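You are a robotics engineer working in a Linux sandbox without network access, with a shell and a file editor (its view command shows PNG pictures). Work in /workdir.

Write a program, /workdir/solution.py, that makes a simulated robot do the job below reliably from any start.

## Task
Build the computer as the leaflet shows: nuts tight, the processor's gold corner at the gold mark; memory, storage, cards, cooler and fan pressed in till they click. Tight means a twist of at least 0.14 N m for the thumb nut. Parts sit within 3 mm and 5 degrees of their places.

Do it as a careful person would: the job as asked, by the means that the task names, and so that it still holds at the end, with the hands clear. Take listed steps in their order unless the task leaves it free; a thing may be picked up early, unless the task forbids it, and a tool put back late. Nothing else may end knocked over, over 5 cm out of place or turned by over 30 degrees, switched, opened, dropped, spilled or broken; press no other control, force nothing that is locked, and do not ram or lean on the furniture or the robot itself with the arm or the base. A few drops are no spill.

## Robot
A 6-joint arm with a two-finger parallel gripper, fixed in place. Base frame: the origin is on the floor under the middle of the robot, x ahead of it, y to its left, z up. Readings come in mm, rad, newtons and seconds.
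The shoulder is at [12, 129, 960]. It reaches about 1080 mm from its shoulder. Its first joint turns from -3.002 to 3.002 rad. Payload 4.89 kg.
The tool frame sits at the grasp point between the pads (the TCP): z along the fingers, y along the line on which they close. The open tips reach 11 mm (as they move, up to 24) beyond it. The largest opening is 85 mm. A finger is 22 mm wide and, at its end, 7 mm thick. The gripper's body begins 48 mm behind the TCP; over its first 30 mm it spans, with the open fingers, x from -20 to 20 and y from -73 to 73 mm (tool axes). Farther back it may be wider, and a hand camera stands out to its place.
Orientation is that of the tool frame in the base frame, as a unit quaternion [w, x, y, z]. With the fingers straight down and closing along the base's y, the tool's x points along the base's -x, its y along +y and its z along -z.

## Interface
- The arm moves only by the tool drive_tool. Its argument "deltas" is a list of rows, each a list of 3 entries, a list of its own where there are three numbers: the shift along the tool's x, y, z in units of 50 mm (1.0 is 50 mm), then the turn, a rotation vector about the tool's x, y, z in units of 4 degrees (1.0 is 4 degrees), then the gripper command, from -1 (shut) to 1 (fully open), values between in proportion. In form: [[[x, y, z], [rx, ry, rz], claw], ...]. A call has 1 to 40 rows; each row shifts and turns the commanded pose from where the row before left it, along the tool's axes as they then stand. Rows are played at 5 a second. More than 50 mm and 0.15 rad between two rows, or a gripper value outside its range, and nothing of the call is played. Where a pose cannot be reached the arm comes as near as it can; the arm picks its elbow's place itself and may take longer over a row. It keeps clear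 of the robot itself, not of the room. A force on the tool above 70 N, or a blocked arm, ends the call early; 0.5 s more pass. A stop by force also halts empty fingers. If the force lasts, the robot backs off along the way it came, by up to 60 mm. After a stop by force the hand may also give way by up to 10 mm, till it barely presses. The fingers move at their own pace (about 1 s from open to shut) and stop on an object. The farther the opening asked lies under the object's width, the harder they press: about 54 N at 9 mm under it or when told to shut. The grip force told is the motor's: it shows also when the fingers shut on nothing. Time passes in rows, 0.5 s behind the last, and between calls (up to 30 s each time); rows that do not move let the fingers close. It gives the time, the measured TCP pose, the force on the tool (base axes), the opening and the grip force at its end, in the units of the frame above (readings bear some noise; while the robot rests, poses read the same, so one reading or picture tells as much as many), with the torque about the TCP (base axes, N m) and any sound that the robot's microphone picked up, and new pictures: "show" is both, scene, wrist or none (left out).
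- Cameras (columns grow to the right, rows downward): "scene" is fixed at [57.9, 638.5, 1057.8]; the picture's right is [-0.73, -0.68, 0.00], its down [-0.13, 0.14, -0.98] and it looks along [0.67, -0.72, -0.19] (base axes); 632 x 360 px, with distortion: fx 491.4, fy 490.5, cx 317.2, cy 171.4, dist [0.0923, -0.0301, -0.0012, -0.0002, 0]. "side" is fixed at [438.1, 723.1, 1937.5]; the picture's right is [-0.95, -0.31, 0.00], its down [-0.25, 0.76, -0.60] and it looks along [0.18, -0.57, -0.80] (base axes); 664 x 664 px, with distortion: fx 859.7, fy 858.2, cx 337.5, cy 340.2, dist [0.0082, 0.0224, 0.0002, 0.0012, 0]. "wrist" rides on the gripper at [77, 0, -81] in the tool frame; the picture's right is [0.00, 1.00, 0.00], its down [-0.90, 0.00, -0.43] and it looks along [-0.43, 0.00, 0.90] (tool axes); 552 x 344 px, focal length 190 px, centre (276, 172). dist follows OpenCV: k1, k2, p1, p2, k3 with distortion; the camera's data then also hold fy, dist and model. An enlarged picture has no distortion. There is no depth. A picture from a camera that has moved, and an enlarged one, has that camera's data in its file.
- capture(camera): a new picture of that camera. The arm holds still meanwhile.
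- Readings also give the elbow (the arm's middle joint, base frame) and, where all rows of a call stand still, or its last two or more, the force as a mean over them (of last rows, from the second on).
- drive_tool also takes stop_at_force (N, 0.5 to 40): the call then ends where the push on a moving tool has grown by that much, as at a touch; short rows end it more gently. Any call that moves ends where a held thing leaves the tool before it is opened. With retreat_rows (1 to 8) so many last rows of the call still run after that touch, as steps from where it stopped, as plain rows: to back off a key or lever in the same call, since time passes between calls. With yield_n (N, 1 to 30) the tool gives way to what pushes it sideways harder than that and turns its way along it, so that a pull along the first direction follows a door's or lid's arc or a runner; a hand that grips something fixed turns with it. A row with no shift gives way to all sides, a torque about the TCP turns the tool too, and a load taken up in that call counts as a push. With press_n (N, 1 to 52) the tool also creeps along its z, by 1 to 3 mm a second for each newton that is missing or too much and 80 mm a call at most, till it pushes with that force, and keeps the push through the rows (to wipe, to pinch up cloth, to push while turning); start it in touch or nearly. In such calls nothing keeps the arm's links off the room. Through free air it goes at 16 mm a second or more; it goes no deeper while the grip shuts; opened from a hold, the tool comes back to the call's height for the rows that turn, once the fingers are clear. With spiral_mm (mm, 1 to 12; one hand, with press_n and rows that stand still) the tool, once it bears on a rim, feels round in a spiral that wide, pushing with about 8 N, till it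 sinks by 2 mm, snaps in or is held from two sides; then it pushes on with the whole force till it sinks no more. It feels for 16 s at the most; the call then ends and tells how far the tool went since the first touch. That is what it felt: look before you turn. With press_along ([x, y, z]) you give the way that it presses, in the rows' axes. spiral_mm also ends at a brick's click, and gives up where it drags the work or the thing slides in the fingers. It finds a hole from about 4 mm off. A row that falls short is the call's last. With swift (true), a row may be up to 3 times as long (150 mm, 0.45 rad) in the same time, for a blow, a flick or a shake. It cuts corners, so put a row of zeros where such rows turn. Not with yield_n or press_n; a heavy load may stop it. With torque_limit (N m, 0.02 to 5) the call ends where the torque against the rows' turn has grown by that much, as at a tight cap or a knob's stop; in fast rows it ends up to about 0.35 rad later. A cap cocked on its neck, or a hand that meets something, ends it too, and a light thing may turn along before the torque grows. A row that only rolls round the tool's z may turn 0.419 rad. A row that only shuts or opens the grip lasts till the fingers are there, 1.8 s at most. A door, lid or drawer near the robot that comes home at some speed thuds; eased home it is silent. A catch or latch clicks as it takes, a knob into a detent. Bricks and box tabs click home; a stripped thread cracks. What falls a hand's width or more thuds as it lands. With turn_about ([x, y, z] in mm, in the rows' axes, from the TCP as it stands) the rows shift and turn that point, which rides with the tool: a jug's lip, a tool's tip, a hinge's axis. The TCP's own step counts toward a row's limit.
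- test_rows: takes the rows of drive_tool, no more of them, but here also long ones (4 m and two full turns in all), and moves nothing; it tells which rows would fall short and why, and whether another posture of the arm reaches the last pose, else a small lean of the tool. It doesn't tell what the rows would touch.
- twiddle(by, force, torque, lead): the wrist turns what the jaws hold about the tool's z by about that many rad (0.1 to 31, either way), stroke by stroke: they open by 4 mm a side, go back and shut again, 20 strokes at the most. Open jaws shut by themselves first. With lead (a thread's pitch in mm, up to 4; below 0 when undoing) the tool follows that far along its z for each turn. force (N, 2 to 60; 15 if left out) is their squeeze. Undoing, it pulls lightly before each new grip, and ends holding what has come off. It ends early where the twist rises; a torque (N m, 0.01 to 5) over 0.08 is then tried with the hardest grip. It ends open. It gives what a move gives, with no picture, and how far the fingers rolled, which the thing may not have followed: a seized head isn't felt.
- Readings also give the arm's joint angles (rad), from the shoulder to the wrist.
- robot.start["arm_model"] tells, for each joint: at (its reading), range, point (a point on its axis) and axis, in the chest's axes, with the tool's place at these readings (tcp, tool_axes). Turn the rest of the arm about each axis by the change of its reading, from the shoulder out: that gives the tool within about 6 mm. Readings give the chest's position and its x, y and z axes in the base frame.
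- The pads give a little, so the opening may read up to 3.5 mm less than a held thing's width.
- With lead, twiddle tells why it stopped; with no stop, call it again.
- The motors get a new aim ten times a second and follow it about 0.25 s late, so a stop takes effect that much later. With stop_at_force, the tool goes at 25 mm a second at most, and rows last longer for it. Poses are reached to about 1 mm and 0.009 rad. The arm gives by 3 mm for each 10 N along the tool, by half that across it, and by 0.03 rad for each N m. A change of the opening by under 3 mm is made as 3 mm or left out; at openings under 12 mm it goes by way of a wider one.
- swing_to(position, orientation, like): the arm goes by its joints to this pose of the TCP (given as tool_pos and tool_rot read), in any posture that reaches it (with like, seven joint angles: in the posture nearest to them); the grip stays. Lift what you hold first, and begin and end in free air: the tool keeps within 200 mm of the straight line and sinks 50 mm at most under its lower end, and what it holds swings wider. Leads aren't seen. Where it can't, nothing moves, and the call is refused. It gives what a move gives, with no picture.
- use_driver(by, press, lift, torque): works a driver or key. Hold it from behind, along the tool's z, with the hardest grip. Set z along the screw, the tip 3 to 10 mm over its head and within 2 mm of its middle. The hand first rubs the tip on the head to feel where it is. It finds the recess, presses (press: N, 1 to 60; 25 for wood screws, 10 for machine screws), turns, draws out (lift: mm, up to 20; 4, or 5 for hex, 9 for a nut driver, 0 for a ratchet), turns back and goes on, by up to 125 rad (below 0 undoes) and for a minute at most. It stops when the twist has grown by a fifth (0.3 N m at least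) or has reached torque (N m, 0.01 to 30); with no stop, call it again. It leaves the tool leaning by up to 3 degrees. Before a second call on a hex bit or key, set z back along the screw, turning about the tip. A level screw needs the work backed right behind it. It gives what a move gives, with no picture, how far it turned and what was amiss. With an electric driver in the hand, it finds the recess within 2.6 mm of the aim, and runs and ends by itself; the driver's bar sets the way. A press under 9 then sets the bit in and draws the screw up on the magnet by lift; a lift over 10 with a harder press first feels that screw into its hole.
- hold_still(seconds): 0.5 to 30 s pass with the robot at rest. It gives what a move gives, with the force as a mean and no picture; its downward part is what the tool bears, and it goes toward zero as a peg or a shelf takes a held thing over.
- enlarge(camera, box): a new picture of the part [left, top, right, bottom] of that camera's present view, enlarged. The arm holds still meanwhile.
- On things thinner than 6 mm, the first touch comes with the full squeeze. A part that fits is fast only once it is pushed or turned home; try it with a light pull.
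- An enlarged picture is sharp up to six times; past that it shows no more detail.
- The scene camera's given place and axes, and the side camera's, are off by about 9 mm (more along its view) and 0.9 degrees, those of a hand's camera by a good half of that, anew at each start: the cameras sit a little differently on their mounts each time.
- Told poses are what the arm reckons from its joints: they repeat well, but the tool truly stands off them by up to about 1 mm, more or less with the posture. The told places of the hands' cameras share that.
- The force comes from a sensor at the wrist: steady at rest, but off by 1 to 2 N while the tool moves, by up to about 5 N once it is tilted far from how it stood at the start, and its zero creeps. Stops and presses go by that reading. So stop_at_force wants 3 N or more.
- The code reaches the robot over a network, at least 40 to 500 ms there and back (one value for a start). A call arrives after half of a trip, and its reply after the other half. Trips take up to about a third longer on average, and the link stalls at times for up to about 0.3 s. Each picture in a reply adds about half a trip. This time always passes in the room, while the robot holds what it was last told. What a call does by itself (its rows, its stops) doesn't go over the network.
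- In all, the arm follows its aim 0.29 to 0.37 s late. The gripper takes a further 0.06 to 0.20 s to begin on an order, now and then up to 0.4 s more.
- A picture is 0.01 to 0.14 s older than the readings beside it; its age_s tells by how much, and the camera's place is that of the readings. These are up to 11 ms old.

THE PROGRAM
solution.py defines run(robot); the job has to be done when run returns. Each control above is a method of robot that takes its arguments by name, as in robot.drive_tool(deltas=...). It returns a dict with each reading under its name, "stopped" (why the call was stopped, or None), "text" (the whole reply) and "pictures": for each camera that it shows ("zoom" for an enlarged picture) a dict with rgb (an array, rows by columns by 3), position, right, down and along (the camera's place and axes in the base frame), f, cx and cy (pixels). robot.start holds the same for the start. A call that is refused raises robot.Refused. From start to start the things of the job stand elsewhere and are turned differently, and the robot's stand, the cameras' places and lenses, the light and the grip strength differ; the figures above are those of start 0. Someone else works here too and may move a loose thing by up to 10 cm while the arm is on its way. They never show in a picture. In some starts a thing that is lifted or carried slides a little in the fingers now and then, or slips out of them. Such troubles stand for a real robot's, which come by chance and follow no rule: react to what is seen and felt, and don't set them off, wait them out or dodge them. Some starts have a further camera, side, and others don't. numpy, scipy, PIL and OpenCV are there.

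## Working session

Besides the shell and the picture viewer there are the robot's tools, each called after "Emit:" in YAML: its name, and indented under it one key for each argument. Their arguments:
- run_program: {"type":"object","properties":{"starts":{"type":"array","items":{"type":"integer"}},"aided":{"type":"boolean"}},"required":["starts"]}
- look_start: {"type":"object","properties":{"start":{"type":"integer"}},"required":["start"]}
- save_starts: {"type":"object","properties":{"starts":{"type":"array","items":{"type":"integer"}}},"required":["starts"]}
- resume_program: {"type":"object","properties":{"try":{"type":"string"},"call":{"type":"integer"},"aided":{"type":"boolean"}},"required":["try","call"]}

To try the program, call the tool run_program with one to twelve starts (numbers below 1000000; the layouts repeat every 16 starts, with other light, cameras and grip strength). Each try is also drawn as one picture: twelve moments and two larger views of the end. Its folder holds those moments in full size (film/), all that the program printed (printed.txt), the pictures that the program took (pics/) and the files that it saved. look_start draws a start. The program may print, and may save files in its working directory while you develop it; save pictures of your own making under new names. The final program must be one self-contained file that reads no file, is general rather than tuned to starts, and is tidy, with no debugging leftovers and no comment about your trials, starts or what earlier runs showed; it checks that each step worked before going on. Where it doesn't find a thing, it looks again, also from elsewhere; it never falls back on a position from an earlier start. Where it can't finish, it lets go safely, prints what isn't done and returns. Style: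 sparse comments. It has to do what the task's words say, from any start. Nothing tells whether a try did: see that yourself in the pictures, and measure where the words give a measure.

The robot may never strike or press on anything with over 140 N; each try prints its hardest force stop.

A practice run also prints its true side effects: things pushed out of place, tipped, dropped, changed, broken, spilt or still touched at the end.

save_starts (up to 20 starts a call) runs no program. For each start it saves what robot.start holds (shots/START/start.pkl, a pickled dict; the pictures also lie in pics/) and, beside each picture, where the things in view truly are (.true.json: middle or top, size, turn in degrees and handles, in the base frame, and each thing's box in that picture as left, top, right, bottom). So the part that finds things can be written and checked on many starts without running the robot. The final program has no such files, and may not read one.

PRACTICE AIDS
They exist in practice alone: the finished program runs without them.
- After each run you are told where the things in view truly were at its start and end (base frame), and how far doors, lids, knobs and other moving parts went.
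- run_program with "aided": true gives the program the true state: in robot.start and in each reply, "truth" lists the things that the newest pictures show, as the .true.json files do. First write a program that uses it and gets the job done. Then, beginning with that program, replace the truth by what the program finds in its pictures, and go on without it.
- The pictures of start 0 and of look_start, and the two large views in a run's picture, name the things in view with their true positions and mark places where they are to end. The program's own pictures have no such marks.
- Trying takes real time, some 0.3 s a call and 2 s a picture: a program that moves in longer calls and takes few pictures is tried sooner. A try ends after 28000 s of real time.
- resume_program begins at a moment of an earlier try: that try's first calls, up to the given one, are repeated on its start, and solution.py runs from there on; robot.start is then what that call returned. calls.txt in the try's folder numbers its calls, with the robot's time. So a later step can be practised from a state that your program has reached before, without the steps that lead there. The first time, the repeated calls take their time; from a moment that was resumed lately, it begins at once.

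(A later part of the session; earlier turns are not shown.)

```bash
cd /workdir; cat src/e_bench.py
```

```text
# ---------------------------------------------------------------- what stands where

DESK_GUESS = 740.0
ROOM = (Shape().solid(-1500, 540, -265, 600, -100, -TRAY_HEIGHT).solid(535, 640, -900, 600, -100, 1500)
        .solid(-900, -470, 5, 95, -TRAY_HEIGHT, 35))
LEAFLET_LEAN = turn(X, 62 * DEG)


class Bench:
    """The parts with their poses, as far as they are known, and the search for them in pictures."""

    def __init__(self):
        self.parts = make_parts()
        self.tray, self.rack, self.board = (self.parts[name] for name in ('tray', 'rack', 'mainboard'))
        self.tray.fixed = self.rack.fixed = True
        self.scenery = []

    @property
    def desk(self):
        return DESK_GUESS if self.tray.T is None else self.tray.T[2, 3] - TRAY_HEIGHT

    @property
    def work(self):
        return self.board if self.board.fixed else self.tray

    def built(self):
        return [part for part in self.parts.values() if part.fixed and part.T is not None and part is not self.rack]

    def loose(self):
        return [part for part in self.parts.values() if not part.fixed]

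    def others(self, *without):
        return self.scenery + [(p.shape, p.T) for p in self.parts.values() if p.T is not None and p not in without]

    def obstacles(self, *without):
        room = [] if self.tray.T is None else [(ROOM, self.tray.T)]
        floor = Shape().solid(-2000, 2000, -2000, 2000, 0, self.desk - (0 if not room else 60))
        return np.concatenate([shape.boxes(T) for shape, T in self.others(*without) + room + [(floor, np.eye(4))]])

    def on_desk(self, point):
        if self.tray.T is None:
            return np.hypot(*(point - SHOULDER)[:2]) < 1050
        x, y, _ = apply(inv(self.tray.T), point)
        return -620 < x < 540 and -300 < y < 330

    def fits_in(self, part, T, slack):
        return clearance(part.shape.boxes(T), self.obstacles(part), 1) > -slack

    def strays(self, part):
        """The other loose things that lie on the tray."""
        near = [(other, apply(inv(self.tray.T), other.middle)) for other in self.loose()
                if other is not part and other.T is not None and other.kind in GRIPS]
        return [other for other, (x, y, _) in near if -118 < x < 227 and abs(y) < 113]

    def relief(self, points, part):
        """The level distance from each point to each solid of the other things, and the solids' tops."""
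        boxes = np.concatenate([shape.boxes(T) for shape, T in self.others(part)])
        offset = np.einsum('pbk,bjk->pbj', (points[:, None] - boxes[:, 0]) * (1, 1, 0), boxes[:, 1:4])
        tops = boxes[:, 0, 2] + np.abs(boxes[:, 1:4, 2] * boxes[:, 4]).sum(1)
        return np.linalg.norm(np.maximum(np.abs(offset) - boxes[:, 4], 0), axis=2), tops

    def free_spots(self, part, avoid=None):
        """The three best places on the desk for the part, with their costs."""
        local = np.array([(x, y, -TRAY_HEIGHT) for x in range(-440, 500, 15) for y in range(-220, 120, 15)])
        grid = apply(self.tray.T, local)
        room = np.min([self.relief(grid, part)[0].min(1), local[:, 1] + 255, 510 - local[:, 0], local[:, 0] + 460], 0)
        reach = np.linalg.norm((grid - SHOULDER)[:, :2], axis=1)
        cost = np.linalg.norm((grid - part.middle)[:, :2], axis=1) / 200 + np.maximum(0, np.abs(reach - 690) - 110) / 50
        cost += np.maximum(0, part.radius + 30 - room) / 12
        if avoid is not None:
            cost += np.maximum(0, part.radius + 160 - np.linalg.norm((grid - avoid)[:, :2], axis=1)) / 10
        spots = []
        for _ in range(3):
            best = cost.argmin()
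            spots.append((cost[best], grid[best]))
            cost[np.linalg.norm(grid - grid[best], axis=1) < 90] = np.inf
        return [(extra - spots[0][0], spot) for extra, spot in spots]

    def stops(self, part, avoid=None, rests=None):
        """Poses in which the part can be put down, as (cost, number of its rest, pose), the cheapest first."""
        others = np.concatenate([shape.boxes(T) for shape, T in self.others(part)])
        spots, stops = self.free_spots(part, avoid), []
        for k, rest in enumerate(rests or part.rests + part.stands):
            for cost, spot in spots:
                poses = [flat(*spot, yaw_of(self.tray.T) + yaw) @ part.resting(rest) for yaw in part.yaws(rest, 12)]
                stops += [(cost + min(k, 1), k, T) for T in poses if clearance(part.shape.boxes(T), others, 8) >= 8]
        return sorted(stops, key=lambda stop: stop[0])

    def guesses(self, part, views, level):
        """Rough poses and search frames, one for each sign and each unexplained patch of the part's colour."""
        grounds = self.tray, self.rack, self.board, self.parts['pad']
        standing, all_others = self.others(part, *grounds), self.others(part)
        for rest, anchor, span in part.signs:
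            height = apply(rest, anchor)[2] - part.shape.corners(rest)[:, 2].min()
            tried = []
            for view in views:
                for middle in view.blobs(part.cue, level + height, *part.bounds):
                    if not self.on_desk(middle) or any(np.linalg.norm(middle - other) < span for other in tried):
                        continue
                    behind = view.on_level(view.project(middle[None]), level)
                    if not view.blocked(middle[None], all_others)[0] and not view.blocked(behind, standing)[0]:
                        tried.append(middle)
                        yield shift(*middle), shift(*anchor) @ inv(rest), span

    def find(self, part, views, shape=None):
        """The best fit of the part as it is laid out, anywhere in these views, or None."""
        shape, others = shape or part.shape, self.others(part)
        sectors = 8 // part.fold if part.fold else 1
        rough = []
        for place, frame, span in self.guesses(part, views, self.desk):
            spans, grain = (span, span, 0, 0, 0, np.pi / 8 if part.fold else 0), np.clip(span / 4, 1.5, 5)
            fits = [Fit(shape, place @ turn(Z, k * np.pi / 4) @ inv(frame), views, PLANAR, others, frame)
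                    for k in range(sectors)]
            rough += [(fit.search(spans, grain), grain) for fit in fits]
        best, least = None, 0.45
        for fit, grain in sorted(rough, key=lambda pair: -pair[0].score)[:8]:
            fit.search((grain, grain, 0, 0, 0, 0.08 if part.fold else 0), 1.5).refine((2, 1, 0.5))
            quality = fit.quality() * (part.fixed or self.fits_in(part, fit.T, 3))
            say('    cand', part.name, fit.T[:3, 3].round(), round(fit.score, 2), round(fit.support, 2), round(fit.colour_match(), 2), fit.seen, round(quality, 2))  # dev
            if quality > least:
                best, least = fit, quality
        return best

    def find_leaflet(self, views):
        self.scenery = []
        start = self.tray.T @ shift(60, 195, -TRAY_HEIGHT) @ LEAFLET_LEAN
        fit = Fit(leaflet_shape(), start, views, (50, 50, 1e-3, 0.05, 1e-6, 1), self.others(), inv(LEAFLET_LEAN))
        fit.search((140, 65, 0, 0, 0, 0.2), 7).refine((4, 2, 1))
        say('leaflet', as_six(inv(self.tray.T) @ fit.T @ inv(LEAFLET_LEAN)), fit.support, fit.colour_match())  # dev
        self.scenery = [(fit.shape, fit.T if fit.support > 0.5 else start @ fit.frame @ shift(y=-50) @ LEAFLET_LEAN)]

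    def find_rack(self, views):
        stocked = rack_shape()
        for name, place in RACK_PLACES.items():
            stocked.include(self.parts[name].shape, place)
        fit = self.find(self.rack, views, shape=stocked)
        if fit is not None:
            self.rack.T = fit.T
            for name, place in RACK_PLACES.items():
                self.parts[name].T, self.parts[name].racked = fit.T @ shift(*place), True
        return fit

    def refits(self, part, views, span, rise):
        """Fits of a part about where it is thought to be, the best first. If it fits badly, it may have tipped or slid."""
        frame, others = shift(*part.shape.middle) @ inv(pose(rotation=part.T[:3, :3])), self.others(part)
        turning = 0.05 if part.fold or part.last is not None else 1e-6
        even = part.last is None or np.linalg.norm(part.tilt(part.T)) < 1e-3
        rise, leaning = (rise, 1e-6) if even else (1.0, 0.002)
        near = Fit(part.shape, part.T, views, (span, span, rise, leaning, leaning, turning), others, frame)
        fits = [near.search((span, span, 0, 0, 0, turning if part.fold else 0), span / 5).refine()]
        if part.fold and near.support < 0.7 and not part.racked:
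            wide = part.radius / 2.2
            tipped = Fit(part.shape, part.T, views, (span, span, 2, 0.05, 0.05, 0.05), others, frame)
            slid = Fit(part.shape, part.T, views, (wide, wide, rise, leaning, leaning, 0.1), others, frame)
            fits.append(tipped.search((2, 2, 2, 0.05, 0.05, 0), 1.2).refine())
            fits.append(slid.search((wide, wide, 0, 0, 0, 0.06), 2.5).refine((2, 1, 0.5, 0.3)))
        for fit in fits: say('confirm' if fit is near else '   else', part.name, as_six(inv(part.T @ frame) @ fit.T @ frame), 'sup %.2f q %.2f' % (fit.support, fit.quality()), fit.seen)  # dev
        return sorted(fits, key=lambda fit: -fit.quality() - 0.1 * (fit is near))

    def settle(self, part, T, views):
        """Gives the part the fitted pose. The fan's blades tell where its top is up to a half turn, of which the one
        is taken that is nearer to how it lay before."""
        if part.kind == 'fan':
            before = next((B[:3, :3] for B in (part.T, part.last) if B is not None), np.zeros((3, 3)))
            quarters = [T @ turn(X, k * np.pi / 2) for k in range(4)]
            scores = [Fit(blades_shape(), Q, views, others=self.others(part)).search(np.zeros(6), 1).score
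                      for Q in quarters]
            T = quarters[np.argmax(np.add(scores, (0.07, 0, 0.07, 0)))]
            say('blades', np.round(scores, 2))  # dev
            T = max(T, T @ turn(Y, np.pi), key=lambda Q: 4 * Q[:3, 2] @ before[:, 2] + Q[2, 2] - Q[2, 0])
            T = max((T @ S for S in part.alike), key=lambda Q: Q[:3, 0] @ before[:, 0])
        part.T = T

    def find_loose(self, views):
        """Looks for all that lies on the desk and has no known place."""
        pad = self.parts['pad']
        for part in self.loose():
            if part.T is None:
                fit = self.find_on_pad(views) if part.name == 'processor' and pad.T is not None else None
                if part.name in RACK_PLACES:
                    fit = self.find_in_rack(part, views)
                    part.racked = fit is not None
                fit = fit or self.find(part, views)
                if fit is not None:
                    self.settle(part, fit.T, views)
                    if fit.support < 0.7 and not part.racked:
                        self.settle(part, self.refits(part, views, 2, 1e-3)[0].T, views)
                say('found', part.name, None if fit is None else (as_six(fit.T), round(fit.quality(), 2)))  # dev

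    def find_in_rack(self, part, views):
        if self.rack.T is None:
            return None
        T = self.rack.T @ shift(*RACK_PLACES[part.name])
        fit = Fit(part.shape, T, views, (30, 2, 1, 0.03, 1e-6, 0.02), self.others(part))
        fit.search((30, 2, 0, 0, 0, 0), 1).refine()
        return fit if fit.quality() > 0.45 else None

    def find_on_pad(self, views):
        processor, pad = self.parts['processor'], self.parts['pad']
        fits = [Fit(processor.shape, pad.T @ flat(0, 0, PAD_HEIGHT, k * np.pi / 2), views, PLANAR, self.others(processor))
                .search((8, 8, 0, 0, 0, 0.3), 1.5).refine() for k in range(4)]
        best = max(fits, key=Fit.quality)
        return best if best.quality() > 0.45 else None

    def levels(self, point, part):
        """The heights on which a fallen part may rest around the point."""
        ring = part.radius * 0.6 * np.exp(2j * np.pi * np.arange(12) / 12)
        apart, tops = self.relief(point + np.c_[np.r_[0, ring.real], np.r_[0, ring.imag], np.zeros(13)], part)
        low, high = np.percentile(np.where(apart < 1, tops, self.desk).max(1), (20, 80))
        return [low] if high < low + 4 else [low, min(high, low + 15)]

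    def seeds(self, part, views, near, radius):
        """Points around which to search for a fallen part, and how far: patches of its colour if it is small,
        else tiles all over the area."""
        if not part.fold:
            level, seeds = self.desk + 12, []
            small = [(p.shape, p.T) for p in self.parts.values() if not p.fold and p.T is not None]
            for view in views:
                for middle in view.blobs(part.cue, level, *part.bounds):
                    if self.on_desk(middle) and not view.blocked(middle[None], small)[0]:
                        if all(np.linalg.norm(middle - other) > 10 for other, _ in seeds):
                            seeds.append((middle, 14))
            return seeds
        if near is None:
            return []
        steps = np.arange(-(radius // 40) * 40, radius + 1, 40)
        tiles = [np.r_[near[:2] + (x, y), self.desk] for x in steps for y in steps if np.hypot(x, y) <= radius]
        return [(tile, 20) for tile in tiles if self.on_desk(tile)]

    def lying(self, part, seeds):
        """Rough poses of a part that lies in one of its rests near a seed, each with the spans of its search."""
        for seed, span in seeds:
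            for level in self.levels(seed, part):
                for rest in part.rests:
                    yaws = part.yaws(rest, 8)
                    spans = span, span, 0, 0, 0, np.pi / 8 * (len(yaws) > 1)
                    yield from ((flat(*seed[:2], level, yaw) @ part.resting(rest), spans) for yaw in yaws)

    def on_edge(self, part, seeds):
        """Likewise for a card that has kept its heading, and stands on any edge or leans on something."""
        heading = np.arctan2(-part.last[0, 1], part.last[1, 1]) if abs(part.last[2, 1]) < 0.7 else yaw_of(part.last)
        rests = [(turn(Y, a * DEG), 30) for a in range(0, 360, 30)] + [(turn(X, a * DEG), 60) for a in (-55, -28, 28, 55)]
        for seed, span in seeds:
            aside = abs((seed - apply(part.last, part.shape.middle)) @ turn(Z, heading)[:3, 1])
            stand = flat(*seed[:2], np.mean(self.levels(seed, part)), heading)
            yield from ((stand @ part.resting(rest), (span, span, 8, 0, 0, 0)) for rest, most in rests if aside < most)

    def evened(self, part, fit):
        """The fit of a part that seems to lie nearly flat on the desk or the tray, made to do so if the views agree."""
        middle, tilt = apply(fit.T, part.shape.middle), part.tilt(fit.T)
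        T = shift(*middle) @ turn(tilt) @ shift(*-middle) @ fit.T
        for level in (self.desk, self.desk + TRAY_HEIGHT) if part.fold and np.linalg.norm(tilt) < 0.12 else ():
            rise = level - part.shape.corners(T)[:, 2].min()
            if abs(rise) < 4 and self.fits_in(part, raised(T, rise + 1), 0):
                frame = shift(*part.shape.middle) @ inv(pose(rotation=T[:3, :3]))
                even = Fit(part.shape, raised(T, rise), fit.views, PLANAR, fit.others, frame).refine((2, 1, 0.5))
                say('evened', part.name, tilt, round(rise, 1), round(fit.quality(), 2), round(even.quality(), 2))  # dev
                return even if even.quality() > fit.quality() - 0.12 else fit
        return fit

    def locate(self, part, views, seeds, poses):
        """The best fit of a fallen part, lying or leaning in any way near a seed, or near one of the poses; or None."""
        others, grain = self.others(part), np.clip(part.radius / 12, 2, 5)

        def begin(T):
            return Fit(part.shape, T, views, FREE, others, shift(*part.shape.middle) @ inv(pose(rotation=T[:3, :3])))

        def finish(T):
            fit = begin(begin(T).search((grain, grain, 2 * grain, 0.25, 0.25, 0.15 * bool(part.fold)), grain).T)
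            fit.search((2, 2, 2, 0.05, 0.05, 0.05), 2).refine((2, 1, 0.5))
            say('    cand', part.name, apply(fit.T, part.shape.middle).round(), fit.T[2, :3], round(fit.score, 2), round(fit.support, 2), round(fit.colour_match(), 2), fit.seen, round(fit.quality(), 2), round(clearance(part.shape.boxes(fit.T), self.obstacles(part), 1), 1))  # dev
            return fit.quality(0.35) * self.fits_in(part, fit.T, 5), fit

        fits = [finish(T) for T in poses]
        for guesses in (self.lying, self.on_edge)[:1 + (part.name in RACK_SLOTS and part.last is not None)]:
            rough = [begin(T).search(spans, grain) for T, spans in guesses(part, seeds)]
            fits += [finish(fit.T) for fit in sorted(rough, key=lambda fit: -fit.score)[:10]]
            quality, best = max(fits, key=lambda pair: pair[0], default=(0, None))
            if quality > 0.65:
                break
        return self.evened(part, best) if quality > 0.45 else None
```

```bash
cd /workdir; cat src/f_grips.py
```

```text
# ---------------------------------------------------------------- where to take hold

PAD_DEPTH, PAD_SIDE, TIP_ROOM = 10.0, 11.0, 0.7
TILTS = (0, 8, -8, 15, -15, 22, -22, 30, -30)
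STEEP = TILTS + (38, -38, 45, -45, 52, -52, 60, -60, 68, -68)
STOP_COST, SLIDE_COST, GOOD_ENOUGH = 5.0, 4.0, 8.0
PAD_SPOTS = [(side * np.interp(back, (0, 1.7, 5), (6, 9.3, 11)), 0, PAD_DEPTH - back)
             for back in np.arange(0.3, 36, 1.5) for side in (-1, 0, 1)]


class Grip:
    """The tool's pose in a part's frame, with the fingers' ends around a point. A grip that feels is taken with the
    fingertips resting on what lies under the part; only one that seats may put the part in its place. Faces is 1 or
    -1 if it closes along the part's y, as on the faces of a card."""

    def __init__(self, point, rotation, width, gape, cost, feels=False, seats=True):
        self.point, self.width, self.gape, self.cost, self.feels, self.seats = point, width, gape, cost, feels, seats
        self.pads, self.opening = shift(z=tip_reach(width) - PAD_DEPTH), min(FULL_OPEN, width + gape)
        self.T = shift(*point) @ rotation @ inv(self.pads)
        self.faces, self.least = round(self.T[1, 1]), max(1, width - 4)
        self.label = (np.round(point).astype(int).tolist(), rotation[:3, 2].round(1).tolist(), 'xyz'[np.abs(rotation[:3, 1]).argmax()])  # dev

    def between_pads(self, hold):
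        """The part's pose in the tool's frame, with no other change from this grip than flat pads allow."""
        change = as_six(inv(self.pads) @ hold @ self.T @ self.pads) * (1, 0, 1, 0, 1, 0)
        return self.pads @ nudge(change) @ inv(self.T @ self.pads)

    def girth(self, shape, tool):
        """From where to where along the closing line the shape lies between the pads, with the tool at that pose."""
        near, far = shape.crossings(apply(tool @ self.pads, PAD_SPOTS), tool[:3, 1])
        inside = (near < far) & (np.abs(near + far) < self.opening + 10)
        return (near[inside].min(), far[inside].max()) if inside.any() else (0.0, 0.0)


def grips(points, width, gape, yaws=(0,), tilts=TILTS, cost=0.0, feels=False):
    """Grips from above at these points, of which the first is the best."""
    return [Grip(point, hand(yaw * DEG, tilt * DEG), width, gape,
                 cost + abs(tilt) / 15 + np.linalg.norm(np.subtract(point, points[0])) / 12, feels)
            for point in points for yaw in yaws for tilt in tilts]


def pinches(bounds, axis, gape=8.0, cost=3.0, seats=True):
    """Grips across a box, from all round the closing axis, that keep the fingertips short of its far faces."""
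    low, high = np.reshape(bounds, (3, 2)).T
    middle, half, found = (low + high) / 2, (high - low) / 2, []
    for angle in np.radians(np.arange(0, 360, 15)):
        way = (np.cos(angle) * np.roll(axis, 1) + np.sin(angle) * np.roll(axis, 2)).round(6)
        ahead, aside = np.abs(way), np.sqrt(1 - way ** 2)
        tips = PAD_DEPTH * ahead + PAD_SIDE * aside
        point = middle - np.sign(way) * np.maximum(tips + TIP_ROOM - half, 0)
        point -= way * max(0, (half / np.maximum(ahead, 1e-6)).min() - 22)
        feels = bool(np.any((half < tips + 1) & (ahead > 0.2)))
        for y in (axis, -axis):
            rotation = pose(rotation=np.stack([cross(y, way), y, way], 1))
            found.append(Grip(point, rotation, 2 * half @ axis, gape, cost, feels, seats))
    return found


GRIPS = {
    'spacer': grips([(0, 0, 13)], 12.8, 12) + pinches((-6.4, 6.4, -6.4, 6.4, 0, 14), Y),
    'nut': [grip for tilt in TILTS for grip in grips([(0, 0, 13 + abs(tilt) / 14)], 20.8, 7, tilts=[tilt])]
    + pinches((-10.4, 10.4, -10.4, 10.4, 2, 14.8), Y, seats=False),
    'mainboard': grips([(-97.2, y, 20) for y in (4, -12, 20)], 23.8, 9, (90, -90)),
    'processor': grips([(0, 0, PAD_DEPTH + 1.2 + TIP_ROOM)], 36.4, 4.4, (0, 180), TILTS[:3], feels=True)
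    + pinches((-18.6, 18.6, -22.5, 22.5, 0, 4.2), X, 6, 4, False)
    + pinches((-18.6, 18.6, -22.5, 22.5, 0, 4.2), Y, 6, 4, False)
    + [Grip((0, 21.5 * end, 2.1), turn(Z, (1 - end) * np.pi / 2) @ turn(X, np.pi / 2) @ turn(Z, roll), 4.2, 10, 4,
            seats=False) for end in (-1, 1) for roll in (0, np.pi)],
    'storage module': grips([(x, 0, z) for z in (14, 17) for x in (0, 14, -14, 26, -26, 34, -34)], 21.8, 8,
                            tilts=STEEP[:13])
    + grips([(0, 0, 14)], 79.8, 6, (90,), cost=4)
    + [grip for axis in (X, Y, Z) for grip in pinches((-39.9, 39.9, -10.9, 10.9, 0, 14), axis, 6, 4, False)],
    'memory stick': grips([(x, 0, 30) for x in (0, 15, -15, 30, -30, 42, -42)], 6.2, 9, (0,), STEEP)
    + [grip for x in (0, 30, -30) for grip in pinches((x - 36, x + 36, -3.1, 3.1, 0, 36), Z, 8, 3 + abs(x) / 20, False)],
    'graphics card': grips([(x, -7.3, z) for z in (59, 52) for x in (5, -10, 20, -25, 35, -33)], 16.3, 10, (0, 180), STEEP)
    + pinches((-40, 40, -15.5, 0.8, 0, 68), Z, seats=False) + pinches((43, 81, -15.5, 0.8, 8, 68), Z, 8, 5, False),
    'network card': grips([(x, -1.5, z) for z in (50, 44, 55) for x in (0, -9, 6)], 4.6, 9, (0, 180), STEEP)
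    + grips([(-6, -1, 47)], 62, 10, (90, -90), STEEP, 7) + pinches((-20, 15, -3.8, -0.8, 25, 53), Z, 6, 3, False)
    + pinches((-20, 15, -3.8, 0.8, 0, 58), Z, 6, 4, False),
    'drive': grips([(x, 0, z) for z in (58, 66) for x in (0, 15, -15, 30, -30)], 7, 10, (0,), STEEP)
    + pinches((-49.8, 49.8, -3.5, 3.5, 0, 69.7), Z, seats=False),
    'power supply': grips([(0, y, 66) for y in (0, 12, -12)], 39.4, 12, (90,), STEEP)
    + pinches((-19.7, 19.7, -74.8, 74.8, 0, 81.7), Z, 4, 4, False)
    + pinches((-19.7, 19.7, -74.8, 74.8, 0, 81.7), X, seats=False),
    'cooler': grips([(0, y, 90) for y in (0, 12, -12, 24, -24)], 40, 12, (90, -90), STEEP)
    + pinches((-20, 20, -41.4, 41.4, 60, 105), X, 8, 4, False) + pinches((-20, 20, -41.4, 41.4, 66, 105), Y, 3, 5, False),
    'fan': grips([(x, 0, 22) for x in (0, 2, -2)], 79.5, 6, (0,), STEEP)
    + pinches((-12.5, 12.5, -39.7, 39.7, -39.7, 39.7), Y, 6, 4, False)
    + pinches((-12.5, 12.5, -39.7, 39.7, -39.7, 39.7), X, 8, 4, False)}
for pinch in GRIPS['memory stick']:
    pinch.least -= 6 * (not pinch.seats)  # a finger may pass over the thin tab
FINGER_PRESSES = {kind: grips([(0, 0, top + PAD_DEPTH)], 0, 0, (90, -90, 45, -45, 135, -135), STEEP[:13])
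                  for kind, top in {'storage module': 14, 'memory stick': 36, 'cooler': 105, 'fan': 39.7,
                                    'network card': 58, 'graphics card': 68}.items()}


def strain(tool, shut, width, rise, obstacles, least_spare=4):
    """How awkward the pose is for the hand, shut or at that width: near the end of its reach, or near other things."""
    spare, roll, back = np.inf, 0.0, tool @ shift(z=-40)
    if tool[2, 2] > 0.1:
        return np.inf
    for T in (raised(tool, rise), tool, back):
        found = posture(T)
        if found is None or found[1] < least_spare or abs(found[0][5]) > 2.85:
            return np.inf
        spare, roll = min(spare, found[1]), max(roll, abs(found[0][5]))
    if clearance(np.r_[robot_boxes(tool, width), hand_boxes(tool, shut)], obstacles, 1) < 0.1:
        return np.inf
    room = clearance(robot_boxes(raised(tool, 5), width), obstacles, 6)
    if room < 1 or clearance(robot_boxes(back, width), obstacles, 3) < 2:
        return np.inf
    return 0.7 * (6 - room) + 0.1 * max(0, 15 - spare) + 0.2 * roll + 2 * (1 + tool[2, 2])


class Stance:
    """A grip on a part at one of its like poses. Where the arm can't reach a true grip, the jaws may lean; the part
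    lines up with them as it is lifted. In the rack they then take a short bite, which wedges it less in its slot."""

    def __init__(self, grip, T, lean=0.0, part=None):
        self.grip, self.T, self.lean, self.cost = grip, T, lean, np.inf
        self.offset, self.width, self.short = grip.T, grip.width, 0.0
        if lean:
            axis = unit(cross(grip.T[:3, 1], T[2, :3]))
            self.offset = shift(*grip.point) @ turn(axis, lean) @ shift(*np.negative(grip.point)) @ grip.T
            if part.racked and abs(lean) > 5 * DEG:
                bite = (np.ptp(grip.girth(part.shape, self.offset)) - grip.width / np.cos(lean)) / abs(np.tan(lean))
                back = max(0, bite - LEANING_BITES[part.kind])
                self.offset, self.short = self.offset @ shift(z=-back), back + 0.7 * grip.width * abs(np.sin(lean))
            near, far = grip.girth(part.shape, self.offset)
            self.offset, self.width = self.offset @ shift(y=(near + far) / 2), far - near
        self.opening = min(FULL_OPEN, self.width + grip.gape)

    def tool(self):
        return self.T @ self.offset


class Place:
    """A pose that a part has or may be given, and the best stance there for each grip. Onward is the cost of the way
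    from there to the goal."""

    def __init__(self, part, T, obstacles, rise=20.0, choices=None, onward=0.0):
        self.part, self.T, self.obstacles, self.rise, self.onward = part, T, obstacles, rise, onward
        self.choices, self.stances = choices, {}

    def leans(self, T, grip):
        """Angles by which the jaws may lean, with their costs."""
        if self.T is not self.part.T or grip.feels or not grip.seats or abs((T @ grip.T)[2, 1]) > 0.7:
            return [(0, 0)]
        most, rate = (31 * abs(grip.faces), 0.8) if self.part.racked else (21, 1.0)
        return [(0, 0)] + [(side * a * DEG, 1 + rate * a) for a in range(2, most, 2) for side in (1, -1)]

    def stance(self, grip):
        if grip not in self.stances:
            best, ground = Stance(grip, self.T), self.part.shape.corners(self.T)[:, 2].min()
            for S in self.part.alike if self.choices is None or grip in self.choices else ():
                for lean, extra in self.leans(self.T @ S, grip):
                    if extra < best.cost:
                        stance = Stance(grip, self.T @ S, lean, self.part)
                        width = stance.opening if self.choices is None else min(stance.opening, grip.width + 5)
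                        tool = raised(stance.tool(), 1.5 * (grip.feels and self.choices is None))
                        if tool[2, 3] > ground - 5:
                            spare = 13 if lean and self.part.racked else 4
                            stance.cost = extra + strain(tool, stance.width, width, self.rise, self.obstacles, spare)
                        best = min(best, stance, key=lambda stance: stance.cost)
            self.stances[grip] = best
        return self.stances[grip]

    def arrival(self, grip, start=None):
        """The cost and the stance here for a part that comes in that grip. On a card's way to its seat the jaws may
        slide along its faces to another grip, as they do anyway after a short bite at the start."""
        best = self.stance(grip).cost, self.stance(grip)
        if self.choices is not None and self.part.name in RACK_SLOTS and grip.faces:
            extra = 0 if start and start.short > 4 else SLIDE_COST
            for other in self.choices:
                if other.faces == grip.faces and extra + other.cost < best[0]:
                    cost = extra + other.cost + self.stance(other).cost
                    best = (cost, self.stance(other)) if cost < best[0] else best
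        return best


@functools.cache
def usable(part):
    """The grips in which only the pads meet the part, and where they should; the best first."""
    own = part.shape.boxes(UPRIGHT)
    return [grip for grip in sorted(GRIPS[part.kind], key=lambda grip: grip.cost)
            if clearance(hand_boxes(grip.T, grip.opening), own, 1) > 0.5
            and np.ptp(grip.girth(part.shape, grip.T)) < grip.width + 0.5]


def best_leg(start, end, least=np.inf, known=None):
    """The cost of the way from one place by the other to the goal, if under least, and the stances at both.
    The place whose stances are known best is asked first."""
    found = least, None, None
    for grip in usable(start.part):
        cost = grip.cost + 2 * start.part.misses[grip] + end.onward
        if cost < found[0] and (known is start or cost + end.arrival(grip)[0] < found[0]):
            cost += start.stance(grip).cost
            extra, stance = end.arrival(grip, start.stance(grip)) if cost < found[0] else (0, None)
            if cost + extra < found[0]:
                found = cost + extra, start.stance(grip), stance
    return found


def plan(part, goal, obstacles, stops):
    """The cost and both stances of the next leg of a part's way, which may lead by up to three stops."""
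    here, targets, places = Place(part, part.T, obstacles, RACK_SLOTS[part.name][4] + 3 if part.racked else 20), [goal], None
    best = best_leg(here, goal) + (True,)
    for _ in range(3):
        if best[0] < GOOD_ENOUGH or (places and best[1] is not None):
            break
        places = places or [(STOP_COST + cost, rest, Place(part, T, obstacles)) for cost, rest, T in stops()]
        reached = {}
        for extra, rest, place in places:
            if extra < best[0] and place not in targets:
                place.onward = extra + min(best_leg(place, target, best[0] - extra)[0] for target in targets)
                if place.onward < best[0]:
                    reached.setdefault(rest, []).append(place)
                    best = min(best, best_leg(here, place, best[0], here) + (False,), key=lambda leg: leg[0])
        targets = [place for alike in reached.values() for place in sorted(alike, key=lambda p: p.onward)[:2]]
        if not targets:
            break
    say('PLAN', part.name, best[1] and (best[1].grip.label, round(best[1].lean / DEG), round(best[1].short, 1), best[2].grip.label if best[2].grip is not best[1].grip else ''), round(best[0], 1), best[3])  # dev
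    return best




def tip_depth(tilt):
    """How far below the point between the pads the tips of leaning fingers reach."""
    return PAD_DEPTH * np.cos(tilt) + PAD_SIDE * abs(np.sin(tilt))


def scoops(part):
    """Grips on a part as it now lies, however it leans, that bite on both sides; the best first."""
    corners, back, own, found = part.shape.corners(part.T), inv(part.T), part.shape.boxes(UPRIGHT), []
    top = corners[:, 2].max()
    depths = np.arange(min(top - corners[:, 2].min() - TIP_ROOM, 32), 2, -1.7)
    for axis, roll in itertools.product(part.T[:3, :3].T, np.radians((0, 12, -12, 24, -24))):
        heading = turn(Z, np.arctan2(-axis[0], axis[1])) @ turn(X, roll)
        askew, extent = np.arccos(min(1, axis @ heading[:3, 1])), (corners - part.middle) @ heading[:3, 0]
        offsets = np.arange(extent.min() + 7, extent.max() - 5, 8) if askew < 42 * DEG else ()
        for offset, depth, tilt in itertools.product(offsets, depths, np.radians((0, 20, -20, 40, -40, 56, -56))):
            point = np.r_[apply(shift(*part.middle) @ heading, (offset, 0, 0))[:2], top - depth + tip_depth(tilt)]
            probe = Grip(apply(back, point), pose(rotation=(back @ heading @ hand(0, tilt))[:3, :3]), 0, np.inf, 0)
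            near, far = probe.girth(part.shape, probe.T)
            if 0 < far - near < FULL_OPEN - 5:
                higher = probe.girth(part.shape, back @ shift(*1.5 * heading[:3, 2]) @ part.T @ probe.T)
                point = apply(probe.T @ probe.pads, (0, (near + far) / 2, 0))
                cost = abs(offset) / 25 + 4 * abs(tilt) + 6 * askew + 3 * abs(roll) + (depths[0] - depth) / 6
                for flip in (UPRIGHT, turn(Z, np.pi)) * int(np.abs(np.subtract(higher, (near, far))).max() < 0.6):
                    found.append(Grip(point, pose(rotation=probe.T[:3, :3]) @ flip, far - near, 9, cost, seats=False))
    missed = list(+part.misses)
    return [grip for grip in sorted(found, key=lambda grip: grip.cost)
            if all(np.linalg.norm(grip.point - other.point) > 7 for other in missed)
            and clearance(hand_boxes(grip.T, grip.opening), own, 1) > 0.5]


def best_scoop(grips, T, obstacles):
    """The best stance with one of these grips on a part at T, or None."""
    best, least = None, np.inf
    for grip in grips:
        if grip.cost < least and clearance(hand_boxes(T @ grip.T, grip.opening), obstacles, 1) > 0.1:
            stance = Stance(grip, T)
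            stance.cost = grip.cost + strain(stance.tool(), grip.width, grip.opening, 20, obstacles)
            best, least = (stance, stance.cost) if stance.cost < least else (best, least)
    return best


def slid(part, way, obstacles):
    """The poses, 5 mm apart, of a part that is pushed that way and rides up gentle slopes, till it is blocked."""
    poses, least = [part.T], min(0, clearance(part.shape.boxes(part.T), obstacles, 1)) - 1.2
    for _ in range(26):
        ahead = (shift(*5 * way + rise * Z) @ poses[-1] for rise in (0, 1, 2))
        free = [T for T in ahead if clearance(part.shape.boxes(T), obstacles, 1) > least]
        if not free:
            break
        poses.append(free[0])
    return poses


def best_pusher(part, way, distance, obstacles):
    """The cost of pushing the part that way with the shut fingertips, and the tool's first and last pose."""
    corners, own, best = part.shape.corners(part.T), part.shape.boxes(part.T), (np.inf, None, None)
    behind, low = part.middle + way * (((corners - part.middle) @ way).min() - 17), corners[:, 2].min()
    options = itertools.product((0, 7, -7, 14, -14), (1, 2.5, 4.5, 8, 12, 16), range(0, 360, 45), (0, 20, -20, 40, -40))
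    for side, rise, yaw, tilt in options:
        cost = abs(side) / 7 + rise / 8 + abs(tilt) / 15 + (yaw % 90 > 0)
        if cost < best[0]:
            point = np.r_[(behind + side * cross(Z, way))[:2], low + rise + tip_depth(tilt * DEG)]
            first = Grip(point, hand(np.arctan2(way[1], way[0]) + yaw * DEG, tilt * DEG), 0, 0, 0).T
            path = [shift(*way * d) @ first for d in np.linspace(0, distance + 10, 8)]
            before, after = (clearance(hand_boxes(shift(*way * d) @ first, 0), own) for d in (0, 22))
            if before > 2 and after < -1.5 and all(clearance(hand_boxes(T, 0), obstacles, 1) > 0.5 for T in path):
                cost += max(strain(T, 0, 0, 20, obstacles) for T in (first, path[-1]))
                best = min(best, (cost, first, path[-1]), key=lambda push: push[0])
    return best


def best_push(part, grips, ways, obstacles):
    """The tool's first and last pose, and the part's last, in a push after which one of the grips fits; or None."""
    best = np.inf, None
    for way in ways:
        for steps, T in list(enumerate(slid(part, way, obstacles)))[5::3]:
            stance = best_scoop(grips, shift(*-4 * way) @ T, obstacles) if steps / 4 < best[0] else None
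            if stance is not None and stance.cost + steps / 4 < best[0]:
                cost, first, last = best_pusher(part, way, 5 * steps, obstacles)
                best = min(best, (cost + stance.cost + steps / 4, (first, last, T)), key=lambda push: push[0])
    return best[1]
```

```bash
cd /workdir; sed -n 1,300p src/g_hands.py
```

```text
# ---------------------------------------------------------------- moving and looking

EMPTY_WAYS = ((125, 0), (165, 0), (165, 70), (220, 40), (220, 140), (300, 220))
LADEN_WAYS = ((25, 0), (45, 0), (65, 0), (90, 0)) + EMPTY_WAYS


class Scout:
    """Moves the hand about the bench and keeps track of what stands where."""

    def __init__(self, robot):
        self.arm, self.bench = Arm(robot), Bench()
        self.held, self.grasp, self.hold, self.scene_known = None, None, None, False

    def load(self, T):
        return np.zeros((0, 6, 3)) if self.held is None else self.held.shape.boxes(T @ self.hold)

    def body(self, T):
        return np.r_[robot_boxes(T, self.arm.opening if self.held is None else self.grasp.width), self.load(T)]

    def cruise(self, A, B):
        """The way across. A held part keeps to a straight line, and with it over the desk."""
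        if self.held is None:
            return sweep(A, B, 44)

        def place(T):
            return np.r_[apply(T @ self.hold, self.held.shape.middle)[:2], lowest(self.body(T))]

        path, a, b = sweep(A, B, 24), place(A), place(B)
        return polyline(A, *[lifted(shift(*(a + (b - a) * k / len(path) - place(T))) @ T) for k, T in enumerate(path, 1)])

    def route(self, start, goal):
        """Up, across above what is in the way, and down to the goal; None if no such way is free."""
        obstacles, desk = self.bench.obstacles(self.held), self.bench.desk
        if gap(start, goal)[0] < 45 and gap(start, goal)[1] < 0.1 and goal[2, 3] > start[2, 3]:
            return between(start, goal)
        ways, step, dwell = (EMPTY_WAYS, 44, 1) if self.held is None else (LADEN_WAYS, 24, 2)
        first, last = (clearance(self.body(T), obstacles) for T in (start, goal))
        best, most, least = None, -np.inf, min(first, last, 4) - 2
        chosen = None, None, -99  # dev
        for height, pull in ways:
            try:
                tops = [lifted(T, max(0, desk + height - lowest(self.body(T)))) for T in (start, goal)]
                ends = [lifted(T, 0, pull) for T in tops]
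                across = [ends[0]] * dwell + self.cruise(*ends) + [ends[1]] * dwell
            except Failed:
                continue
            path = polyline(start, tops[0], ends[0], step=step) + across + polyline(ends[1], tops[1], goal, step=step)
            if self.held is None:
                worst = min(lowest(self.body(T)) for T in across) - desk - 105
            else:
                worst = min(clearance(self.load(T), obstacles) for T in across) - 14
            if worst - height / 100 > most and followable(path):
                rooms = np.array([clearance(self.body(T), obstacles) for T in path])
                wanted = [min(20, first + gap(T, start)[0] / 12, last + gap(T, goal)[0] / 12) - 3 for T in path]
                worst = min(worst, *(rooms - wanted))
                if worst - height / 100 > most and (worst > -7 or rooms.min() > least):
                    best, most = path, worst - height / 100
                    chosen = height, pull, round(worst, 1)  # dev
                if worst >= 0:
                    break
        say('route', *chosen)  # dev
        return best

    def sidestep(self, T):
        """The pose near T from which the way up is clearest."""
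        obstacles = self.bench.obstacles(self.held)

        def room(aside):
            path = polyline(T, aside, lifted(aside, 160), step=12)
            return min(clearance(self.body(P), obstacles, 10) for P in path) - gap(T, aside)[0] / 20

        steps = [shift(r * np.cos(a), r * np.sin(a)) @ T for r in (25, 60) for a in np.arange(8) * np.pi / 4]
        return max([T] + [aside for aside in steps if followable([T, aside])], key=room)

    def travel(self, goal):
        start = self.arm.aim
        path = self.route(start, goal)
        if path is None:
            first, last = self.sidestep(start), self.sidestep(goal)
            path = self.route(first, last)
            if path is None:
                raise Failed('found no free way')
            path = polyline(start, first, step=24) + path + polyline(last, goal, step=24)
        self.arm.glide(path)

    def vantage(self, T):
        """The pose, moved toward the middle of the bench as far as the arm needs to stand free."""
        obstacles, inward = self.bench.obstacles(), apply(self.bench.tray.T, (50, -120, 330)) - T[:3, 3]
        for share in np.linspace(0, 1, 11):
            free = lifted(shift(*inward * share) @ T)
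            if clearance(self.body(free), obstacles) > 15:
                break
        return free

    def find_tray(self, way):
        """Looks for the tray in that direction; returns a wide view of the bench if it is there."""
        bench, arm = self.bench, self.arm
        bench.tray.T, bench.scenery, arm.wrist.mount[:] = None, [], np.eye(4)
        self.travel(turn(Z, way) @ shift(480, 0, 1150) @ hand(0, 25 * DEG))
        overview = arm.look()
        fit = bench.find(bench.tray, [arm.look(2, (u, 135)) for u in (150, 276, 402)])
        if fit is None or fit.quality() < 0.55:
            return None
        bench.tray.T = fit.T
        return overview

    def round_tray(self):
        """Views of the tray from several sides, which give the camera's true place on the hand."""
        middle, views = apply(self.bench.tray.T, (50, -10, 0)), []
        for spin, lean in ((140, 20), (70, 20), (0, 0), (-90, 20)):
            rotation = turn(Z, bearing(middle)) @ turn(Y, -lean * DEG) @ hand(spin * DEG)
            self.travel(lifted(shift(*middle) @ rotation @ shift(z=-190)))
            views.append(self.arm.look(1.3, (276, 172)))
        return views

    def scan(self):
        """Pictures of the whole desk."""
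        tray, views = self.bench.tray.T, []
        stations = [lifted(shift(*apply(tray, (x, -150, 320))) @ hand(yaw_of(tray) + 90 * DEG, 3 * DEG))
                    for x in (-350, -100, 150, 400)]
        if gap(self.arm.aim, stations[-1])[0] < gap(self.arm.aim, stations[0])[0]:
            stations.reverse()
        for station in stations:
            self.travel(station)
            views += [self.arm.look(2.1, (276, v)) for v in (82, 180)]
        return views

    def place_scene_camera(self):
        """Finds the fixed camera's true place from its view of the work."""
        bench, scene, work = self.bench, self.arm.scene, self.bench.work
        view = self.arm.watch(work.shape.corners(work.T), 50)
        scene.balance([view])
        self.scene_known |= register(view, work.shape, work.T, work.middle, 35, bench.others(work))
        scene.mount = view.mount

    def measure_tray(self, overview):
        """Fits the tray and the camera's mount to views from all round; returns those of the desk if they agree."""
        bench, arm = self.bench, self.arm
        bench.find_leaflet([overview])
        close, views = self.round_tray(), self.scan()
        arm.wrist.balance(views)
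        fit = Fit(bench.tray.shape, bench.tray.T, close + views, (20, 20, 5, 0.002, 0.002, 0.05))
        calibrate(fit, arm.wrist.mount)
        say('tray', as_six(fit.T), 'support', fit.support, 'mount', as_six(arm.wrist.mount))  # dev
        if fit.support < 0.6:
            return None
        bench.tray.T = fit.T
        bench.find_leaflet([overview] + views)
        return views

    def survey(self):
        for way in np.radians((-10, -45, 25, -25, 5, -80, 60)):
            overview = self.find_tray(way)
            views = overview and self.measure_tray(overview)
            if views:
                self.bench.find_rack(views)
                self.bench.find_loose(views)
                return self.place_scene_camera()
        raise Failed('found no tray')

    def look_at(self, part, T, margin=10.0):
        return self.arm.look_at(part.shape.corners(T), margin)

    def circle(self, point, radius, distance=190.0, spins=(100, 0, -100)):
        """Pictures of what lies within radius of the point, from several sides."""
        self.arm.opening, views = FULL_OPEN, []
        for spin in spins:
            rotation = hand(bearing(point) + spin * DEG)
            self.travel(self.vantage(shift(*point) @ rotation @ shift(25, 0, -distance)))
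            views.append(self.arm.look_at(np.array([point]), radius))
        return views

    def confirm(self, part, views, span, rise=1.0):
        """Refits a part about where it is thought to be; False if it isn't there."""
        fits = self.bench.refits(part, views, span, rise)
        enough = min(100, 0.15 * len(part.shape.points))
        there = any(fit.quality() > 0.5 or (fit.support > 0.7 and fit.seen > enough) for fit in fits)
        if there:
            self.bench.settle(part, fits[0].T, views)
        return there

    def follow(self, thing, riders, views):
        """Moves the riders along if the views show that the thing has been pushed."""
        others = self.bench.others(thing)
        still = Fit(thing.shape, thing.T, views, (1, 1, 1e-3, 1e-6, 1e-6, 0.004), others).refine()
        moved = Fit(thing.shape, thing.T, views, PLANAR, others).search((15, 15, 0, 0, 0, 0.06), 2).refine((1.5, 1, 0.5))
        best = moved if moved.evidence(still) > still.evidence(moved) + 0.2 else still
        distance = np.abs(thing.shape.corners(best.T) - thing.shape.corners(thing.T)).max()
        say('follow', thing.name, as_six(inv(thing.T) @ best.T), 'sup %.2f %.2f' % (still.support, moved.support), best.seen)  # dev
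        if best.seen > 200 and best.support > 0.55 and distance > 1.5:
            change = best.T @ inv(thing.T)
            for rider in riders:
                rider.T = change @ rider.T

    def track(self):
        """A wide look at the work from where the hand is, in case it has been pushed."""
        work = self.bench.work
        if self.held is not None:
            self.held.T = self.arm.at @ self.hold
        self.follow(work, self.bench.built(), [self.look_at(work, work.T)])

    def review(self, views):
        """Checks the things that these views show, and looks in them for the loose parts that are gone."""
        bench = self.bench
        self.follow(bench.work, bench.built(), views)
        if bench.rack.T is None:
            bench.find_rack(views)
        else:
            self.follow(bench.rack, [bench.rack] + [part for part in bench.loose() if part.racked], views)
        for part in bench.loose():
            if part.T is not None:
                shown = max(len(view.outline(part.shape, part.T, bench.others(part))[0]) for view in views)
                if shown > 0.3 * len(part.shape.points) and not self.confirm(part, views, 4, 1e-3):
                    part.forget()
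        bench.find_loose(views)

    def look_around(self, point):
        self.review(self.circle(np.r_[point[:2], self.bench.desk], 170, 230, (0,)))

    def look_for(self, part, places=()):
        """Searches for a missing part, near where it was last and then all over the desk. It may be in one of the places."""
        bench = self.bench
        middle = None if part.last is None else np.r_[apply(part.last, part.shape.middle)[:2], bench.desk + 15]
        if middle is not None:
            views = self.circle(middle, 80 + part.radius)
            log('fallen', self, part, views)  # dev
            fit = bench.locate(part, views, bench.seeds(part, views, middle, 90), places)
            if fit is not None and self.examine(part, fit.T, places):
                return self.review(views)
        views = self.scan()
        self.review(views)
        if part.T is None:
            fit = bench.locate(part, views, bench.seeds(part, views, middle, 220), places)
            if fit is not None:
                self.examine(part, fit.T, places)

    def examine(self, part, T, places=()):
        """Takes a close look at how a part lies that is roughly at T; False if it isn't there."""
        middle = apply(T, part.shape.middle)
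        views = self.circle(middle, part.radius + 15, 150)
        log('fallen', self, part, views)  # dev
        fit = self.bench.locate(part, views, [(middle, 6)], [T, *places])
        if fit is not None:
            self.bench.settle(part, fit.T, views)
            part.last = part.T
        return fit is not None


# ---------------------------------------------------------------- taking and putting down

class Handler(Scout):
    """Takes, carries and puts down parts."""

    def come_near(self, stance):
        """Brings the open hand in line with the grip, as far back from it as there is room for."""
        self.arm.opening, obstacles = stance.opening, self.bench.obstacles()
        for back in (95, 70, 50, 40):
            ready = stance.tool() @ shift(z=-back)
            if followable([raised(ready, 10), ready]) and clearance(self.body(ready), obstacles) > 8:
                break
        self.travel(ready)

    def advance(self, tool):
        return self.arm.line(tool, step=5, rest=1, stop_at_force=5)

    def approach(self, part, stance):
        """Comes up to the grip with a look from afar and one from near by; False if the part has gone."""
        part.T = stance.T
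        self.come_near(stance)
        for back, span in ((30, 5), (6 * stance.grip.feels, 2)):
            there = self.confirm(part, [self.look_at(part, part.T)], span) or part.vouched
            if not there or far_apart(stance.T, part.T):
                return False
            stance.T = part.T
            if not self.advance(stance.tool() @ shift(z=-back)):
                return False
        return not stance.grip.feels or self.touch_down(part, stance)

    def touch_down(self, part, stance):
        """Rests the fingertips on what lies under the part, which tells its true height."""
        arm, tool = self.arm, stance.tool()
        sink = TIP_ROOM + 0.3 - tool[2, 2] * (tip_reach(stance.grip.width) - tip_reach(stance.opening))
        touched = not arm.line(raised(tool, 1), raised(tool, -sink - 3), step=2, rest=1, stop_at_force=3)
        early = arm.at[2, 3] - tool[2, 3] + sink
        say('touch_down', touched, round(early, 1))  # dev
        if touched and abs(early) < 2.5:
            part.T = stance.T = raised(part.T, early)
        return early < 2.5

    def close_on(self, part, stance):
        """Shuts the jaws on the part, lightly if they lean on it in the rack; False if they don't find it there."""
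        arm, grip = self.arm, stance.grip
        arm.grip(grip.width - 1.5 if stance.short else 0)
        if not grip.least < arm.width < stance.width + 4:
            arm.grip(stance.opening)
            return False
        self.held, self.grasp = part, grip
        self.hold = grip.between_pads(inv(arm.at) @ stance.tool() @ shift(z=stance.short) @ inv(grip.T))
        arm.settled, arm.least_width = 0, max(0.7, 0.6 * grip.least - 0.6, arm.opening + 0.3 * bool(arm.opening))
        return True
```

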